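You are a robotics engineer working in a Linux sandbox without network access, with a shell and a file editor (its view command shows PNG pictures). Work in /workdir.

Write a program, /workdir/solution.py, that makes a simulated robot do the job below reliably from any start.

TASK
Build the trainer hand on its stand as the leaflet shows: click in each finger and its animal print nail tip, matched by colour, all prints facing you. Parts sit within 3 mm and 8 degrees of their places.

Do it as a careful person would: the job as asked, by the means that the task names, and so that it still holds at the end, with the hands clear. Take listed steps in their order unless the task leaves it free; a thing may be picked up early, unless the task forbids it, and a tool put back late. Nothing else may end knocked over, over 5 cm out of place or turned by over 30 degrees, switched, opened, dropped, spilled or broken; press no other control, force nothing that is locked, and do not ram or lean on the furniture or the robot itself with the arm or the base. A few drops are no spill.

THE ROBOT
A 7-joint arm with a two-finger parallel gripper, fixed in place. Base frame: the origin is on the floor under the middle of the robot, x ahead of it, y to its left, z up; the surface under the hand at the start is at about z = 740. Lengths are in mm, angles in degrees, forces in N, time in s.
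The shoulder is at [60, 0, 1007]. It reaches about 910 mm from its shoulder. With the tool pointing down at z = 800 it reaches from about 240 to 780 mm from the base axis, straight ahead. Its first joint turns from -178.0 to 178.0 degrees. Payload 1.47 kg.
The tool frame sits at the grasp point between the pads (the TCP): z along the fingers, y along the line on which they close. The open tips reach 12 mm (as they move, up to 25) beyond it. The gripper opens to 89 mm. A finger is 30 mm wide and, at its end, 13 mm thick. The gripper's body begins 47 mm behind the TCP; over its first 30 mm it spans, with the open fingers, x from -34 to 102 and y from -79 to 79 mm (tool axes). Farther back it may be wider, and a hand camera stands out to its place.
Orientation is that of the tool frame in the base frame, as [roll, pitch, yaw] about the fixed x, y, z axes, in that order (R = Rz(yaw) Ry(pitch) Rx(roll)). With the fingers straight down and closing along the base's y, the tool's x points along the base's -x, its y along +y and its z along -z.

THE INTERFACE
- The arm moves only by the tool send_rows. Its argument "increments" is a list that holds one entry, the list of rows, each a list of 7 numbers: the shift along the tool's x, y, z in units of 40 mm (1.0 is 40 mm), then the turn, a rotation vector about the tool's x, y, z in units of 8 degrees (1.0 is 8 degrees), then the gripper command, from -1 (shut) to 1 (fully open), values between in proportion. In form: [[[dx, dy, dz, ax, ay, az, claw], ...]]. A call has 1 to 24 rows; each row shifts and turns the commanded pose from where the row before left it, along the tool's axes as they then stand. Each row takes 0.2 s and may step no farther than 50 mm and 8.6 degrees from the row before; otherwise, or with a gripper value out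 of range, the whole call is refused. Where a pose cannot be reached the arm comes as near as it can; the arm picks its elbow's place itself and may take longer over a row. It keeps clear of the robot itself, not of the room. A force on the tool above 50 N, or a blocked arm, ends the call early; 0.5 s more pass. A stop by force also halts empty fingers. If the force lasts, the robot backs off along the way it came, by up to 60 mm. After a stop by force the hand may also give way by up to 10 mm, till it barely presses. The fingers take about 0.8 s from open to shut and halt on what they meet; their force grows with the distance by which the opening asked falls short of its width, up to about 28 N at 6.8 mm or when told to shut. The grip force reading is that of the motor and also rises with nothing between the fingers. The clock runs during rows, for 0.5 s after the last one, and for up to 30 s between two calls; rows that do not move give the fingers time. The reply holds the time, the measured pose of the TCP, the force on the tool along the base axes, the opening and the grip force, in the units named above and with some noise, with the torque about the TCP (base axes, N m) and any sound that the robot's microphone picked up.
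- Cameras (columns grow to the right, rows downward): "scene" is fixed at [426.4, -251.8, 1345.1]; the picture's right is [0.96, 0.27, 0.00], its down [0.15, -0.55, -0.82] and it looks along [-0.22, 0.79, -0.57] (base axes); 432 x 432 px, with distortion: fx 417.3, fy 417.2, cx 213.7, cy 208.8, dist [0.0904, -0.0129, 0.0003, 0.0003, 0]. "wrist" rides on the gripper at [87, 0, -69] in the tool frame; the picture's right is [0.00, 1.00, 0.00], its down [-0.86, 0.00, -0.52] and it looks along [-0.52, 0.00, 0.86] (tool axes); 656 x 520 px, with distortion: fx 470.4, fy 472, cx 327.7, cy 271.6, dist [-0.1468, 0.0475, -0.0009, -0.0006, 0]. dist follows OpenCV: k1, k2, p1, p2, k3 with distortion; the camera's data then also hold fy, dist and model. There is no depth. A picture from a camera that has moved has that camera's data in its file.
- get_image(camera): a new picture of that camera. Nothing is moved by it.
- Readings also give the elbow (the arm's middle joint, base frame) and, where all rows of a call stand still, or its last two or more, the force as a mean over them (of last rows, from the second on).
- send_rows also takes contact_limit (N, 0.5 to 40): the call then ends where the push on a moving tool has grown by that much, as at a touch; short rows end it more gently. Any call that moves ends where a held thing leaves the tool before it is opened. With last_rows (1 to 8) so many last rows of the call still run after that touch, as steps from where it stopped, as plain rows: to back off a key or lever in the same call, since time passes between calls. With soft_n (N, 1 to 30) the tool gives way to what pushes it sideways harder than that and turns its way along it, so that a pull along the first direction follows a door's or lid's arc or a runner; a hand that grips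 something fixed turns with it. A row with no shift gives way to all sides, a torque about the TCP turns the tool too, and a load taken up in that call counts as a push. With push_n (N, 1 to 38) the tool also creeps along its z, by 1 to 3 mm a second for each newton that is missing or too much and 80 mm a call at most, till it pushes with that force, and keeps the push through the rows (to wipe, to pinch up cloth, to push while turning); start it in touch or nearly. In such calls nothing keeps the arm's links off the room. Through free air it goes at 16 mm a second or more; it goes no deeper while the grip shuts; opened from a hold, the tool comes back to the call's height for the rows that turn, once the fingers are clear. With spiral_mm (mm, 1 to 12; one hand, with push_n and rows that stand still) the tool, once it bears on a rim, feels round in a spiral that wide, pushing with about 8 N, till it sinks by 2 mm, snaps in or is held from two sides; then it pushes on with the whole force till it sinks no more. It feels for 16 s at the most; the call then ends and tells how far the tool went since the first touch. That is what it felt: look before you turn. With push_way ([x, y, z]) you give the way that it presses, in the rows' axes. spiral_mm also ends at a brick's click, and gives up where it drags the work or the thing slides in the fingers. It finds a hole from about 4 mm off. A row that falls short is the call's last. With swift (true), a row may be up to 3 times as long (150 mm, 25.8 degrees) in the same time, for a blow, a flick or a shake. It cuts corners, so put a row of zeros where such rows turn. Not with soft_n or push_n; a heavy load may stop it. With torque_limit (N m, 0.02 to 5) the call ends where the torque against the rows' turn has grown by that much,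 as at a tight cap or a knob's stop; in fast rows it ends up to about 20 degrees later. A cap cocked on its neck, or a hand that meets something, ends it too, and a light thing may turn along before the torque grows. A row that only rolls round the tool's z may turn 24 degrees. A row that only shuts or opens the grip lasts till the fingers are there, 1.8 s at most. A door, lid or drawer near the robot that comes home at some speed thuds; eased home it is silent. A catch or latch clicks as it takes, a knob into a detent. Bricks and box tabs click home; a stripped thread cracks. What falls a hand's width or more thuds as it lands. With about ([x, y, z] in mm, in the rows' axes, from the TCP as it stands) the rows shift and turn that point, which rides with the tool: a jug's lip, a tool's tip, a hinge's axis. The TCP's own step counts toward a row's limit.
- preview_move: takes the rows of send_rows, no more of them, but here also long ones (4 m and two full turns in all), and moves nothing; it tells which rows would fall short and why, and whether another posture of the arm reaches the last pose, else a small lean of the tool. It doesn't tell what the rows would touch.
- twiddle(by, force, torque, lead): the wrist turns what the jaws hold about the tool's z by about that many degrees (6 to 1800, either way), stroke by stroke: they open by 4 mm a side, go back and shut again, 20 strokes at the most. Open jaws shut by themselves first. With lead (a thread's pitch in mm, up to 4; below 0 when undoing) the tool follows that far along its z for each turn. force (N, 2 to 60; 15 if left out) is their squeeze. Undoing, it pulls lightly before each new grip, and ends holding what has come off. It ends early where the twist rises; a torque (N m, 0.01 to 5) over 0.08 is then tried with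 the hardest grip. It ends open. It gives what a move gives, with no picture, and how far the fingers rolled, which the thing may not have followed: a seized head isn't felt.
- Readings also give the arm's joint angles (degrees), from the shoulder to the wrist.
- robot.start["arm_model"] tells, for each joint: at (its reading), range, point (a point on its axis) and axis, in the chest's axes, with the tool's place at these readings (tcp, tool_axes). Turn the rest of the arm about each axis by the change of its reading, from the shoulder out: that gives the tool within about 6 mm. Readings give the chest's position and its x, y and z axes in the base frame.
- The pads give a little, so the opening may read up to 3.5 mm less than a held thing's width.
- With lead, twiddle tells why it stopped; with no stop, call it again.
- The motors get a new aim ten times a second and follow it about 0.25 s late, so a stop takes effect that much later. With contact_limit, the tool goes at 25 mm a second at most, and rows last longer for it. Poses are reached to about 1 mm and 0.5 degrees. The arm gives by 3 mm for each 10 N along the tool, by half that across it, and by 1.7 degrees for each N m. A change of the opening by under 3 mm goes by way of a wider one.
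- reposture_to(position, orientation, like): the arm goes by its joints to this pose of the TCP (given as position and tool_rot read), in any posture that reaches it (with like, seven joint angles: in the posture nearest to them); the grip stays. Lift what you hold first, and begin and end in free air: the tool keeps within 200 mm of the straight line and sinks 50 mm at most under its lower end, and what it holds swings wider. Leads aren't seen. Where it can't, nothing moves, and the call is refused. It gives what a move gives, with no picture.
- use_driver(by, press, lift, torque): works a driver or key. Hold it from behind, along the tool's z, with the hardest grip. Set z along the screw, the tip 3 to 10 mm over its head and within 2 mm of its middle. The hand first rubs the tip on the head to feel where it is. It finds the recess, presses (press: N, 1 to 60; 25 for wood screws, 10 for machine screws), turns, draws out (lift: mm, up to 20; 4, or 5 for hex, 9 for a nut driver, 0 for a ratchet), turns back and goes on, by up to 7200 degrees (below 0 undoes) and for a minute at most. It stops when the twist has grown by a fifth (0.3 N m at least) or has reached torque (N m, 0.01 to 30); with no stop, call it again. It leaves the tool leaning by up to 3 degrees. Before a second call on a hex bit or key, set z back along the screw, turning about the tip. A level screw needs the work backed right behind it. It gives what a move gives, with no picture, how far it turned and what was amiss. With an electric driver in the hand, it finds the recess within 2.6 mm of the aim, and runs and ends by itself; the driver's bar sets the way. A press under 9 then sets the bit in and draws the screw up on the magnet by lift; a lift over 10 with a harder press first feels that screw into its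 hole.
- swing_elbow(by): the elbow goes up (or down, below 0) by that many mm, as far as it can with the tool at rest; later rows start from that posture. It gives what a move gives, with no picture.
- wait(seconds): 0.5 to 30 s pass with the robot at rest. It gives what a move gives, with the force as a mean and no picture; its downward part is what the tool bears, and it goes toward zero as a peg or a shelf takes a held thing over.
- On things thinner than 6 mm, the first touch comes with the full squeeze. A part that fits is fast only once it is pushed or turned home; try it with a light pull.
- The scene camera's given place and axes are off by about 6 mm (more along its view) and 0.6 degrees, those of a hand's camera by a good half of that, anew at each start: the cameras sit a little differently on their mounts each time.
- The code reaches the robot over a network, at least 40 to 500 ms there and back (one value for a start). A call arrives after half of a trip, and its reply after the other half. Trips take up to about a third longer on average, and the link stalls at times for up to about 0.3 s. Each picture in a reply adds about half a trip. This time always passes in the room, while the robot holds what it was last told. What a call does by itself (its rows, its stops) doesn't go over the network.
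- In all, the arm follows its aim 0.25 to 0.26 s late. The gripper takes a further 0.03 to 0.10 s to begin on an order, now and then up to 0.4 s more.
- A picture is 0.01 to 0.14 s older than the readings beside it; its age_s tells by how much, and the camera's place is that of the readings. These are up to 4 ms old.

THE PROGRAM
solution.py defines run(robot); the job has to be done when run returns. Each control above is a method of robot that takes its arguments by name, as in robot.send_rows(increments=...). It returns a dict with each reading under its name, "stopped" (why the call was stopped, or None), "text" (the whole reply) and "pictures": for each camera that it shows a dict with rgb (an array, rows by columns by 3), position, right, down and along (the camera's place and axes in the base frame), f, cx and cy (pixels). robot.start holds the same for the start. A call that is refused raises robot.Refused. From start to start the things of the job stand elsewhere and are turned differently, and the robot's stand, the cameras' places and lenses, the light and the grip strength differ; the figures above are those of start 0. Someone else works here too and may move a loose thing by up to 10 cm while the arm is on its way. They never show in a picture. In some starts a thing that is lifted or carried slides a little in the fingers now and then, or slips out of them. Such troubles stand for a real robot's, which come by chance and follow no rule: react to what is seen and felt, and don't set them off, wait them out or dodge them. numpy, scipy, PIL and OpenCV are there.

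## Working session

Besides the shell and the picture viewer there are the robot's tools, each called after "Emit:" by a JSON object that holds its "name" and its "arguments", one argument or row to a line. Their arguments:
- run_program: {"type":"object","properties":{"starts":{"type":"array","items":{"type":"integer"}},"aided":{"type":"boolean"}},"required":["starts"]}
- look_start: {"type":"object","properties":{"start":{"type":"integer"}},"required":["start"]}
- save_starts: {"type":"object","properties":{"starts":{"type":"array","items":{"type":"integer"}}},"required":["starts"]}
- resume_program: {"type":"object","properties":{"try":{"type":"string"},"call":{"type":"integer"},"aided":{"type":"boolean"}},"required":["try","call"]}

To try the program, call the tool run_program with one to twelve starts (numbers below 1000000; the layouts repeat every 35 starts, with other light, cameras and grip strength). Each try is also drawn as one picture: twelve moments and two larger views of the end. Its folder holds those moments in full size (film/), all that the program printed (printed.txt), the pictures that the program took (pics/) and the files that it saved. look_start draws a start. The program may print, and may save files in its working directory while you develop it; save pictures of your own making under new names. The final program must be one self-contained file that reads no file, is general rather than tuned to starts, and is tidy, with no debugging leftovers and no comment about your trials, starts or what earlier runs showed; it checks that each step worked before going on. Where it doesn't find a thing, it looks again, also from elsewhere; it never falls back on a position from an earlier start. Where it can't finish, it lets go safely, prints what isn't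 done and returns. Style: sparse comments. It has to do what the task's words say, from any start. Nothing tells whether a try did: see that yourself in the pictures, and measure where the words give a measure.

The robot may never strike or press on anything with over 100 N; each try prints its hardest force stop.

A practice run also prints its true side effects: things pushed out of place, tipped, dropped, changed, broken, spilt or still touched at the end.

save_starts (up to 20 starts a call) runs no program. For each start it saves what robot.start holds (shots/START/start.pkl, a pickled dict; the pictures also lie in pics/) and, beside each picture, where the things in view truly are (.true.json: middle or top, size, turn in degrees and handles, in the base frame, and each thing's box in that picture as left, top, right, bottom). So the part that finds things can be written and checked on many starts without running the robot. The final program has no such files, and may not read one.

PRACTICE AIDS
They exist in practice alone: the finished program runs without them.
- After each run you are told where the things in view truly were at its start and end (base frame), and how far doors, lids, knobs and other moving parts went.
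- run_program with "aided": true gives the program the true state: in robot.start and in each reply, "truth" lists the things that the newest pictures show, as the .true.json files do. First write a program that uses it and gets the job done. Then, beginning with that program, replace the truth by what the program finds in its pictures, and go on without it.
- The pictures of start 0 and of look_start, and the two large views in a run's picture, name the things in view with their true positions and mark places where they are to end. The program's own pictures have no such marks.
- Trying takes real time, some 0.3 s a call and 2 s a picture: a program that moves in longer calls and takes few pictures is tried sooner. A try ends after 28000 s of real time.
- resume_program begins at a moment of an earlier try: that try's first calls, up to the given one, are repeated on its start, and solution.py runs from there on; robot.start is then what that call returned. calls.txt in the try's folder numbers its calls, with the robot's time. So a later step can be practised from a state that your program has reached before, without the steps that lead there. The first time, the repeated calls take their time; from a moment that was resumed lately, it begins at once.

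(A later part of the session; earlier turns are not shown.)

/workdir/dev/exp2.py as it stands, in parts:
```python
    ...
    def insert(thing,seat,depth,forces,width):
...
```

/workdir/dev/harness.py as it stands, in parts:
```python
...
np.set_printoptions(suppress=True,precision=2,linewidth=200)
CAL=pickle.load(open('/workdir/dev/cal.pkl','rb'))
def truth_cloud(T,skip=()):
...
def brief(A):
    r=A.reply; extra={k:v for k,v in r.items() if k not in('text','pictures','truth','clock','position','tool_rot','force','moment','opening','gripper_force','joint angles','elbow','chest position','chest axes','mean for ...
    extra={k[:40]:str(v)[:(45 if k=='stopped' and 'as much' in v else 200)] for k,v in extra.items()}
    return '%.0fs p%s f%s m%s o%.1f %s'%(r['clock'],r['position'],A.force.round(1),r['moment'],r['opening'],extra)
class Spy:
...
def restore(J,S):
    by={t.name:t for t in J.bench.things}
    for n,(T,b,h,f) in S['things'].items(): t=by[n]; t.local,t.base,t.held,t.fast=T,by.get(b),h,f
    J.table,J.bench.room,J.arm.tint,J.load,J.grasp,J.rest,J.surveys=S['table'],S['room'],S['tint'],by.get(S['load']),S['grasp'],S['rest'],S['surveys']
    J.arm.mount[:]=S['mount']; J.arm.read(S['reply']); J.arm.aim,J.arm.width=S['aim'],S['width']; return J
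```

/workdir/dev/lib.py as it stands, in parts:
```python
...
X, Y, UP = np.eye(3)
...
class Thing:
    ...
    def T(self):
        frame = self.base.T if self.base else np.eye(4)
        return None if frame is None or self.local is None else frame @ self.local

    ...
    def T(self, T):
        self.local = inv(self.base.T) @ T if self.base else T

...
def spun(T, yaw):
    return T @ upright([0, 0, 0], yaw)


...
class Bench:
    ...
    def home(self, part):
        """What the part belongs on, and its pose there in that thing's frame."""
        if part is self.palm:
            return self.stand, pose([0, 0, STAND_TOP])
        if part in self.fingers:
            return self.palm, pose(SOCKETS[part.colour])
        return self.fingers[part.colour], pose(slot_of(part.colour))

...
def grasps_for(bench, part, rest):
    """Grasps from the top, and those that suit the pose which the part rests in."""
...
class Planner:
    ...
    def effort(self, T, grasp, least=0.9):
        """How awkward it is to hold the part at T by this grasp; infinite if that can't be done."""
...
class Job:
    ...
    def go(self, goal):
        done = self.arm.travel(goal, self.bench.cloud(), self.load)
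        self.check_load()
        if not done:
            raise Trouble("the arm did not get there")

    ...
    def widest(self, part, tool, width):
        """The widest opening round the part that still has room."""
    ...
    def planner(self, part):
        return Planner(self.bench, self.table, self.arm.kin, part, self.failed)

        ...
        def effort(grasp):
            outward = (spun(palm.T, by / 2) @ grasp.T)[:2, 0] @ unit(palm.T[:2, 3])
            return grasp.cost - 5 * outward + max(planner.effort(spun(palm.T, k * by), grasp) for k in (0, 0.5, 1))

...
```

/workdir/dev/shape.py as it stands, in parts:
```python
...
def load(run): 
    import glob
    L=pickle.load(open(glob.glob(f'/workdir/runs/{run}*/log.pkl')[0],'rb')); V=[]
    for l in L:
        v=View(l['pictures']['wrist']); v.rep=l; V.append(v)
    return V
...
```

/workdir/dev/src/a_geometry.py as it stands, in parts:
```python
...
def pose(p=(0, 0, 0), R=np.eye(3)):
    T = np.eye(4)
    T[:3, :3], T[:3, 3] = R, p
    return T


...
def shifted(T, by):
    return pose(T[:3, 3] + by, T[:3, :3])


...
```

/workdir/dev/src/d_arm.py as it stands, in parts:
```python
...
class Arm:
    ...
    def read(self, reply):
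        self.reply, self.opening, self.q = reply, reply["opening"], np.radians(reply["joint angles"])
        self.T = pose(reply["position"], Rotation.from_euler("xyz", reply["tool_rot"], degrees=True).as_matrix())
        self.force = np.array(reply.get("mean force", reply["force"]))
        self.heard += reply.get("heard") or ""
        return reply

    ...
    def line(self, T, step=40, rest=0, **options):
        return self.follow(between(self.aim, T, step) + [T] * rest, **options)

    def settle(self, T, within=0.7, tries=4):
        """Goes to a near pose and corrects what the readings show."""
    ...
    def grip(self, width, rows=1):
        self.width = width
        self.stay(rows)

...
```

View /tmp/m.jpg

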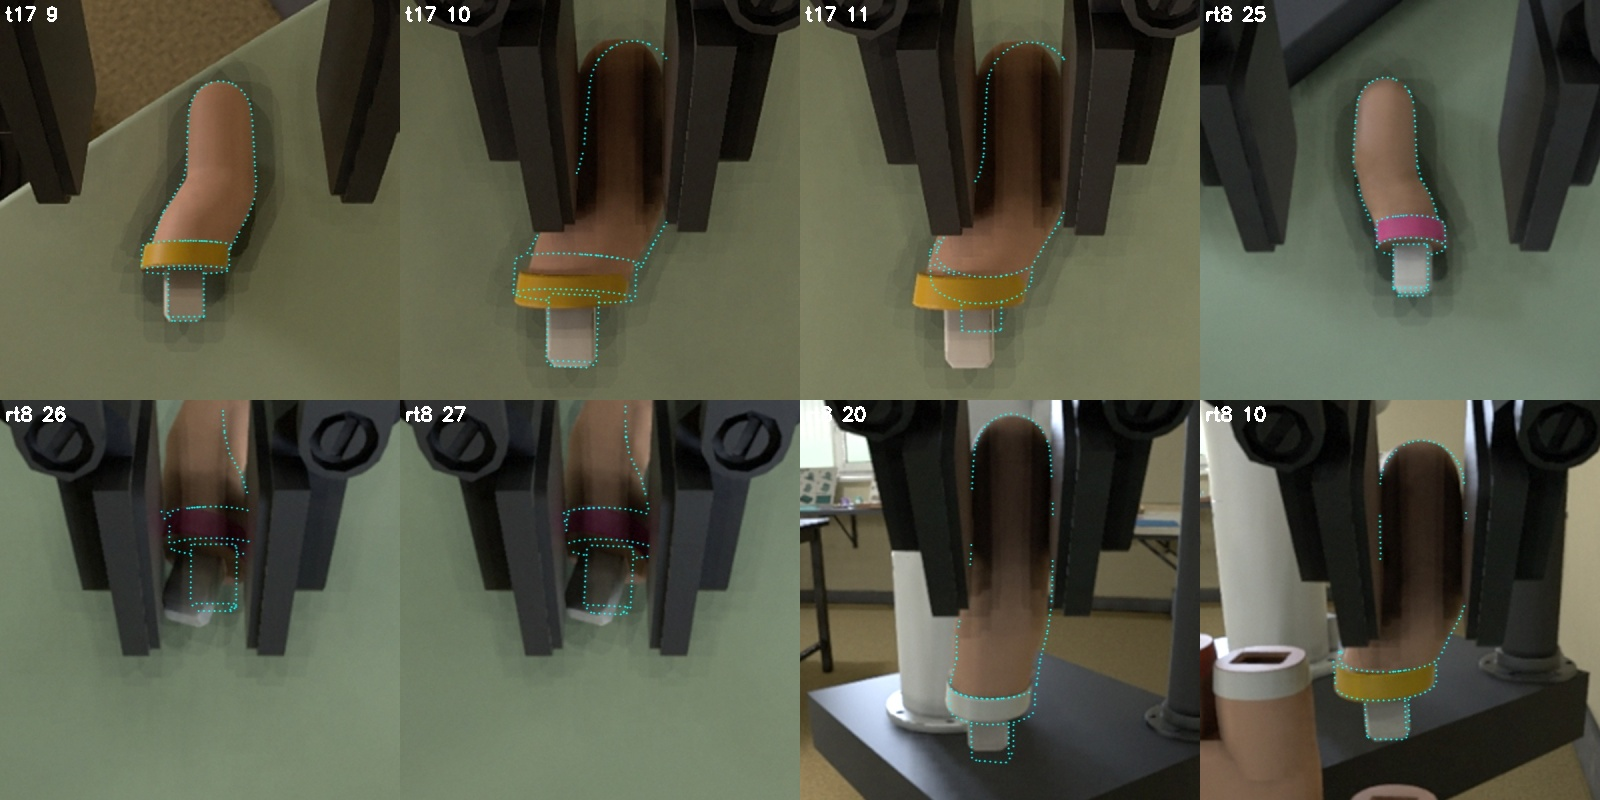

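```bash
cd /workdir/runs; grep -n "TAKE leopard\|TAKE ring\|  rel" 016_start14/out.txt; grep "  rel" 016_start8/out.txt; grep -n "TAKE leopard" 016_start8/out.txt; /tmp/lg 016_start14 | grep -A8 "^PLACE thumb\|^PLACE little palm" | grep -v "^TAKE\|plan" | head -24
cat > /tmp/callno.py <<'E'
import sys,pickle
sys.path.insert(0,'/workdir/dev')
from harness import *
run,n=sys.argv[1:3]; S=pickle.load(open(f'/workdir/runs/{run}/state{n}.pkl','rb')); t=S['reply']['clock']
print(t,[l for l in open(f'/workdir/runs/{run}/calls.txt').read().split('\n') if len(l.split())>2 and l.split()[1].replace('.','').isdigit() and abs(float(l.split()[1])-t)<1.0])
E
```

```text
74:TAKE ring finger @206s call 121
96:TAKE leopard nail tip @263s call 164
268:  rel thumb [-0.1 -0.3 0.1 0.3 -0.2 6.9]
269:  rel index finger [-0.5 -0.4 -0.3 -0.2 0.3 -0.7]
270:  rel middle finger [-1.1 -1.0 -0.3 -0.4 0.4 -1.2]
271:  rel ring finger [-0.1 -0.7 -0.1 -0.6 -0.0 -0.8]
272:  rel little finger [-0.1 -0.4 0.3 -0.0 0.6 -3.7]
273:  rel tiger nail tip [-0.4 0.3 -0.1 -0.0 -0.9 1.1]
274:  rel snake nail tip [0.5 -0.0 -0.1 0.5 0.1 0.7]
275:  rel cheetah nail tip [-0.5 -0.0 -0.1 0.1 -0.4 0.3]
  rel thumb [-0.2 -0.4 0.9 1.0 0.2 1.8]
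  rel index finger [-0.6 0.4 0.5 -0.1 0.5 1.6]
  rel middle finger [-0.0 -0.6 0.2 -0.8 0.1 -3.6]
  rel ring finger [-0.2 -0.1 -0.1 -0.0 0.3 -0.0]
  rel little finger [0.5 -0.6 -0.2 -0.2 0.1 -2.4]
  rel zebra nail tip [0.5 -0.3 -0.1 0.2 0.0 0.6]
  rel tiger nail tip [-0.3 -0.2 -0.1 0.6 -0.2 -0.4]
  rel snake nail tip [-0.5 -0.4 -0.1 -0.0 -0.4 0.5]
  rel cheetah nail tip [-0.1 -1.0 0.1 0.6 0.1 1.3]
227:TAKE leopard nail tip @590s call 361
PLACE thumb @104s call 49
 see#8 thumb 0.58 d[0.2 1.3 0.2] r[1.8 0 -0.2] held
 cl3 dz0.4 109s p[171.5, 490.5, 773.7] o17.1 {}
 cl3 dz1.1 111s p[172.3, 491.0, 768.4] o17.1 {stop2 the force on the tool chang'
 see#9 thumb 0.83 d[-0.1 0.3 -0.5] r[0.9 1.0 1.1] 
 see#10 thumb 0.83 d[0.2 -0.2 -0.2] r[0.1 -0.3 -3.6] 
 cl3 dz0.2 122s p[172.7, 489.8, 769.9] o39.1 {}
--
PLACE thumb palm @126s call 66
 see#11 thumb 0.52 d[0.7 1.0 -0.3] r[-0.1 0 -0.1] held
 see#12 palm 0.54 d[-0.2 -0.4 0.4] r[0.3 0.4 -0.3] 
 cl3 dz0.3 135s p[301.9, 470, 899.6] o17.2 {}
 cl3 dz2.9 138s p[302.4, 470.3, 883.2] o16.6 {stop6 the force on the tool chang'heard': 'snap'}
 see#13 thumb 0.85 d[-0.1 0.5 -0.3] r[0.1 -0.4 0.7] 
 see#14 index 0.79 d[-0.4 0.1 -0.2] r[-1.0 -1.4 0.4] 
--
PLACE little palm @191s call 111
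 see#19 little 0.58 d[-0.3 -0.3 1.1] r[0.3 -0.5 -0.1] held
 see#20 palm 0.60 d[-0.2 -0.4 -0.2] r[1.1 -0.4 -0.5] 
 cl3 dz0.4 200s p[371.3, 385.0, 934.5] o16.8 {}
 cl3 dz2.0 203s p[372.6, 384.4, 917.1] o16.8 {stop6 the force on the tool chang'heard': 'snap'}
 see#21 little 0.84 d[0 -0.3 0] r[-0.1 0 0.4] 
 see#22 ring 0.90 d[-0.3 0.1 -0.1] r[-0.6 -1.0 0.3] 
```

```bash
cd /workdir/dev; /tmp/py /tmp/callno.py 016_start8 361; cat > exp6.py <<'E'
from harness import *
def run(robot):
    robot=Spy(robot); out=open('out.txt','w'); P=lambda *a:print(*a,file=out,flush=True)
    S=pickle.load(open('/workdir/runs/016_start8/state361.pkl','rb'))
    st=pickle.load(open('/workdir/runs/016_start8/spy.pkl','rb'))[2]; robot.start={**st,**robot.start}
    J=restore(Job(robot),S); A,B=J.arm,J.bench
    def tr():
        r=robot.get_image(camera='wrist'); P({t['name'][8:11]:(t['yaw'],t['tilt']) for t in r['truth'] if 'trainer' in t['name']},[t['yaw'] for t in r['truth'] if 'stand' in t['name']])
    for c in (0,1):
        f=B.fingers[c]; f.local=B.home(f)[1]
        G=[g for g in grasps_for(B,f,f.T) if g.cost==0]; pl=J.planner(f); g=min(G,key=lambda g:pl.effort(f.T,g)); tool=f.T@g.T
        A.width=J.widest(f,tool,g.width); J.go(shifted(tool,UP*45)); tr()
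        A.settle(shifted(tool,UP*30)); A.line(tool,5,contact_limit=3); A.settle(tool); w=A.width; A.grip(0,4); P('grip',g.width,brief(A)); tr()
        A.grip(w); A.line(shifted(tool,UP*45),10,2); tr()
        A.line(tool,5,contact_limit=3); A.settle(tool); A.grip(0,4)
        ax=pose(f.T[:3,3])
        for y in (-5,-10,0):
            A.line(spun(ax,y)@inv(ax)@tool,5,3); P(y,brief(A)); tr()
        A.grip(w); A.line(shifted(tool,UP*45),10,2); tr()
E
cat > /workdir/solution.py <<'E'
import sys
sys.path.insert(0,'/workdir/dev')
from exp6 import run
E
```

```text
590.2 ['359 590.2 s send_rows', '360 590.3 s get_image']
```

Emit:
{"name": "resume_program", "arguments": {
  "try": "016_start8",
  "call": 360,
  "aided": true
}}

```text
start 8: the program ran to its end; ended at 648 s after 60 calls; force stops 1, the hardest at 50 N; side effects: ph middle on the floor; picture: runs/017_start8/film.png
truly, at the start (base frame, mm): hand stand middle [295.0, 373.0, 761.0], turned -46.0 degrees; trainer palm middle [229.0, 489.0, 802.0], turned 46.0 degrees; trainer thumb middle [145.0, 376.0, 750.0], turned 156.0 degrees; leopard nail tip middle [518.0, 302.0, 771.0], turned -62.0 degrees; trainer index finger middle [344.0, 466.0, 750.0], turned 61.0 degrees; zebra nail tip middle [468.0, 395.0, 771.0], turned -62.0 degrees; trainer middle finger middle [328.0, 574.0, 789.0], turned -45.0 degrees; tiger nail tip middle [535.0, 271.0, 771.0], turned -62.0 degrees; trainer ring finger middle [422.0, 480.0, 786.0], turned -45.0 degrees; snake nail tip middle [501.0, 333.0, 771.0], turned -62.0 degrees; trainer little finger middle [444.0, 559.0, 749.0], turned -87.0 degrees; cheetah nail tip middle [484.0, 364.0, 771.0], turned -62.0 degrees; tip holder middle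 [501.0, 333.0, 750.0], turned -62.0 degrees; purple stacking jar middle [649.0, 98.0, 756.0], turned 135.0 degrees
truly, at the end (base frame, mm): hand stand middle [295.0, 373.0, 761.0], turned -46.0 degrees; trainer palm middle [285.0, 383.0, 820.0], turned -45.0 degrees; trainer thumb middle [248.0, 419.0, 861.0], turned -35.0 degrees; leopard nail tip middle [518.0, 302.0, 771.0], turned -62.0 degrees; trainer index finger middle [132.0, 502.0, 750.0], turned -158.0 degrees; zebra nail tip middle [468.0, 395.0, 771.0], turned -62.0 degrees; trainer middle finger middle [313.0, 93.0, 9.0], turned 11.0 degrees; tiger nail tip middle [535.0, 271.0, 771.0], turned -62.0 degrees; trainer ring finger middle [441.0, 478.0, 786.0], turned -41.0 degrees; snake nail tip middle [501.0, 333.0, 771.0], turned -62.0 degrees; trainer little finger middle [81.0, 499.0, 749.0], turned 90.0 degrees; cheetah nail tip middle [484.0, 364.0, 771.0], turned -62.0 degrees; finger holder middle [373.0, 535.0, 750.0], turned -40.0 degrees; tip holder middle [501.0, 333.0, 750.0], turned -62.0 degrees
```

```bash
cat /workdir/runs/017*/out.txt | cut -c1-200
```

```text
{'pal': (-44.0, 0), 'thu': (-33.0, 0), 'ind': (-158.0, 92), 'mid': (11.0, 93), 'rin': (-41.0, 0), 'lit': (90.0, 91)} [-46.0]
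grip 19.515499855026576 594s p[242.9, 423.2, 888.3] f[-0.1  0.1 -0. ] m[-0.01, 0.02, 0.0] o17.7 {'stops so far': '1, the hardest at 50 N'}
{'pal': (-46.0, 0), 'thu': (-35.0, 0), 'ind': (-158.0, 92), 'mid': (11.0, 93), 'rin': (-41.0, 0), 'lit': (90.0, 91), 'han': (-43.0, 0)} [-46.0]
{'pal': (-46.0, 0), 'thu': (-35.0, 0), 'ind': (-158.0, 92), 'mid': (11.0, 93), 'rin': (-41.0, 0), 'lit': (90.0, 91), 'han': (-43.0, 0)} [-46.0]
-5 608s p[244.4, 424.1, 888.8] f[1.7 1.4 0. ] m[0.12, -0.16, 0.18] o17.8 {'stops so far': '1, the hardest at 50 N'}
{'pal': (-50.0, 2), 'thu': (-39.0, 2), 'ind': (-158.0, 92), 'mid': (11.0, 93), 'rin': (-41.0, 0), 'lit': (90.0, 91), 'han': (-43.0, 0)} [-46.0]
-10 609s p[244.6, 425.1, 888.8] f[1.2 3.  0.2] m[0.21, -0.06, 0.35] o17.8 {'stops so far': '1, the hardest at 50 N'}
{'pal': (-50.0, 2), 'thu': (-40.0, 2), 'ind': (-158.0, 92), 'mid': (11.0, 93), 'rin': (-41.0, 0), 'lit': (90.0, 91), 'han': (-43.0, 0)} [-46.0]
0 611s p[243.2, 422.9, 888.7] f[-1.9 -0.9  1.1] m[-0.11, 0.1, -0.12] o17.5 {'stops so far': '1, the hardest at 50 N'}
{'pal': (-44.0, 1), 'thu': (-34.0, 1), 'ind': (-158.0, 92), 'mid': (11.0, 93), 'rin': (-41.0, 0), 'lit': (90.0, 91), 'han': (-43.0, 0)} [-46.0]
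{'pal': (-45.0, 0), 'thu': (-35.0, 0), 'ind': (-158.0, 92), 'mid': (11.0, 93), 'rin': (-41.0, 0), 'lit': (90.0, 91), 'han': (-43.0, 0)} [-46.0]
{'pal': (-45.0, 0), 'thu': (-35.0, 0), 'ind': (-158.0, 92), 'mid': (11.0, 93), 'rin': (-41.0, 0), 'lit': (90.0, 91)} [-46.0]
grip 17.397057616201117 627s p[266.1, 399.9, 941.0] f[-0.1  0.   0. ] m[-0.01, 0.02, 0.0] o0.0 {'stops so far': '1, the hardest at 50 N'}
{'pal': (-45.0, 0), 'thu': (-35.0, 0), 'ind': (-158.0, 92), 'mid': (11.0, 93), 'rin': (-41.0, 0), 'lit': (90.0, 91), 'han': (-43.0, 0)} [-46.0]
{'pal': (-45.0, 0), 'thu': (-35.0, 0), 'ind': (-158.0, 92), 'mid': (11.0, 93), 'rin': (-41.0, 0), 'lit': (90.0, 91)} [-46.0]
-5 641s p[267.0, 400.3, 941.4] f[-0.2  0.   0.3] m[-0.01, 0.0, -0.01] o0.0 {'stops so far': '1, the hardest at 50 N'}
{'pal': (-45.0, 0), 'thu': (-35.0, 0), 'ind': (-158.0, 92), 'mid': (11.0, 93), 'rin': (-41.0, 0), 'lit': (90.0, 91), 'han': (-43.0, 0)} [-46.0]
-10 643s p[267.4, 400.3, 940.9] f[-0. -0. -0.] m[0.03, -0.01, 0.0] o0.0 {'stops so far': '1, the hardest at 50 N'}
{'pal': (-45.0, 0), 'thu': (-35.0, 0), 'ind': (-158.0, 92), 'mid': (11.0, 93), 'rin': (-41.0, 0), 'lit': (90.0, 91), 'han': (-43.0, 0)} [-46.0]
0 644s p[266.6, 399.0, 940.7] f[ 0.2  0.3 -0. ] m[0.01, 0.0, 0.0] o0.0 {'stops so far': '1, the hardest at 50 N'}
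{'pal': (-45.0, 0), 'thu': (-35.0, 0), 'ind': (-158.0, 92), 'mid': (11.0, 93), 'rin': (-41.0, 0), 'lit': (90.0, 91), 'han': (-43.0, 0)} [-46.0]
{'pal': (-45.0, 0), 'thu': (-35.0, 0), 'ind': (-158.0, 92), 'mid': (11.0, 93), 'rin': (-41.0, 0), 'lit': (90.0, 91)} [-46.0]
```

```bash
cd /workdir/runs; cat > /workdir/solution.py <<'E'
import sys
sys.path.insert(0,'/workdir/dev')
from devrun import run
E
/tmp/lg 016_start6 | grep -A22 "^TAKE snake" | grep -v "see#[0-9]* \(stand\|.*holder\|palm\)" | cut -c1-150 | head -44; echo; /tmp/lg 016_start7 | grep "little" | grep -v "plan little \[\]" | cut -c1-130 | head -42
```

```text
TAKE snakeN @902s call 433
 see#53 snakeN 0.83 d[-1.8 -1.0 0] r[0.3 -0.1 -0.9] 
 cl3 dz0.2 915s p[394.8, 317.8, 806.1] o22.6 {}
 {} dz0 920s p[394.6, 317.2, 804.9] o2.8 {}
 {} dz0 923s p[393.8, 316.5, 849.9] o0 {stop5 the held thing left the tool}
SURVEY @926s call 445
 see#53 thumb 0.92 d[-0.4 -0.1 0] r[1.1 0 -1.8] 
 locate snakeN ('[393 322 771]', -67, '[00 00 1.00]', 'tip holder')
 plan snakeN ['ring t0 w3 c0.2'] 0.4s
TAKE snakeN @950s call 459
 see#55 snakeN 0.82 d[-0.8 -0.4 0] r[0.1 0 -0.7] 
 cl3 dz-0.1 961s p[393.3, 316.8, 805.4] o23.3 {}
 {} dz0.2 964s p[393.9, 316.8, 804.7] o3.2 {}
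PLACE snakeN ring @966s call 467
 see#56 snakeN 06 d[0.1 -0.1 0.1] r[-0.1 0.3 0.2] held
 see#57 ring 0.85 d[-0.3 -0.3 0] r[0.5 0.5 0.7] 
 cl3 dz0.7 973s p[260.8, 499.3, 985.0] o3.2 {}
 cl3 dz5.8 976s p[260.9, 499.3, 977.1] o3.2 {stop4 the force on the tool chang'
 {'push_n': 8} dz-2.5 978s p[261.1, 499.8, 974.6] o3.2 {}
 {'push_n': 14} dz-2.2 980s p[261.9, 500.6, 972.4] o3.2 {'heard': 'snap'}
 {'push_n': 1} dz0 982s p[261.0, 499.7, 972.4] o3.2 {}
 see#58 snakeN 0.48 d[-0.1 0.3 0] r[-1.7 -0.7 0.4] 
 plan tigerN ['middle t0 w3 c0'] 0.2s
TAKE tigerN @985s call 478
 see#59 tigerN 0.89 d[-1.0 -0.3 0] r[0.7 0.1 2.5] 
 cl3 dz0.3 998s p[420, 257.0, 805.7] o22.8 {}
 {} dz0.1 1001s p[419.8, 256.8, 804.5] o2.8 {}
PLACE tigerN middle @1003s call 486
 {} dz-14.1 1007s p[257.0, 485.7, 995.2] o0 {stop13 the held thing left the tool, 'heard': 'thud, thud'}
 !! TROUBLE the tigerN slipped out 1007s p[257.0, 485.7, 995.2] o0 {stop13 the held thing left the tool, 'heard': 'thud, thud'}
SURVEY @1010s call 489

 locate little ('[379 651 749]', 136, '[07 1.00 04]', None)
 see#10 little 0.87 d[0.1 -0.1 0.2] r[-0.6 -0.3 -2.0] 
 see#11 little 0.90 d[0 0 -0.1] r[0 0 1.0] 
 see#13 little 0.82 d[0 0.1 -0.1] r[-0.2 -0.2 -1.4] 
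 plan little ['table t123 w18 c0', 'palm t37 w18 c0'] 5.4s
TAKE little @315s call 167
 !! TROUBLE the little was moved 325s p[382.5, 662.5, 814.5] o37.7 {}
 locate little ('[450 690 749]', 137, '[03 1.00 06]', None)
 plan little ['table t117 w24 c0.3', 'palm t39 w18 c0'] 3.8s
TAKE little @342s call 184
 see#18 little 0.77 d[0 -0.3 -0.5] r[1.9 -0.1 3.5] 
PLACE little @372s call 194
 see#19 little 0.14 d[-0.7 0 -0.8] r[0.9 -0.2 -0.1] held
 !! TROUBLE the little is not where it was 378s p[99.5, 477.5, 792.2] o18.0 {}
SURVEY little @382s call 200
PLACE little @399s call 211
 see#20 little 0.12 d[0.2 -0.2 -0.1] r[-0.4 -0.5 0] held
 !! TROUBLE the little is not where it was 414s p[99.8, 477.2, 791.0] o17.4 {}
SURVEY little @418s call 216
PLACE little @435s call 227
 see#21 little 0.19 d[0.2 -0.1 -0.1] r[0.3 -0.9 0.1] held
 !! TROUBLE the little is not where it was 452s p[100.4, 476.8, 790.7] o17.4 {}
SURVEY little @455s call 231
PLACE little @472s call 242
 see#22 little 0.13 d[-0.1 0 0.1] r[-0.4 -0.1 -0.1] held
 !! TROUBLE the little is not where it was 488s p[100.9, 476.2, 790.6] o17.4 {}
SURVEY little @491s call 247
PLACE little @509s call 258
 see#23 little 0.13 d[-0.1 0 -0.1] r[-0.4 0 -0.1] held
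 !! TROUBLE the little is not where it was 525s p[101.3, 476.7, 790.8] o17.4 {}
SURVEY little @529s call 263
PLACE little @546s call 274
 see#24 little 0.17 d[0 -0.1 -0.1] r[0.1 -0.6 -0.2] held
 !! TROUBLE the little is not where it was 561s p[101.4, 475.8, 790.3] o17.4 {}
SURVEY little @564s call 278
PLACE little @582s call 289
 see#25 little 0.18 d[0.9 0.1 4.3] r[-10.3 1.4 0.4] held
 !! TROUBLE the little is not where it was 598s p[101.3, 475.7, 790.7] o17.3 {}
SURVEY little @602s call 294
 !! TROUBLE the little slipped out 603s p[100.8, 476.4, 839.7] o0 {'stopped': 'the held thing left the tool; the commanded pose is
 locate little ('[74 512 749]', -62, '[05 -1.00 05]', None)
 plan little ['palm t29 w18 c0'] 0.7s
```

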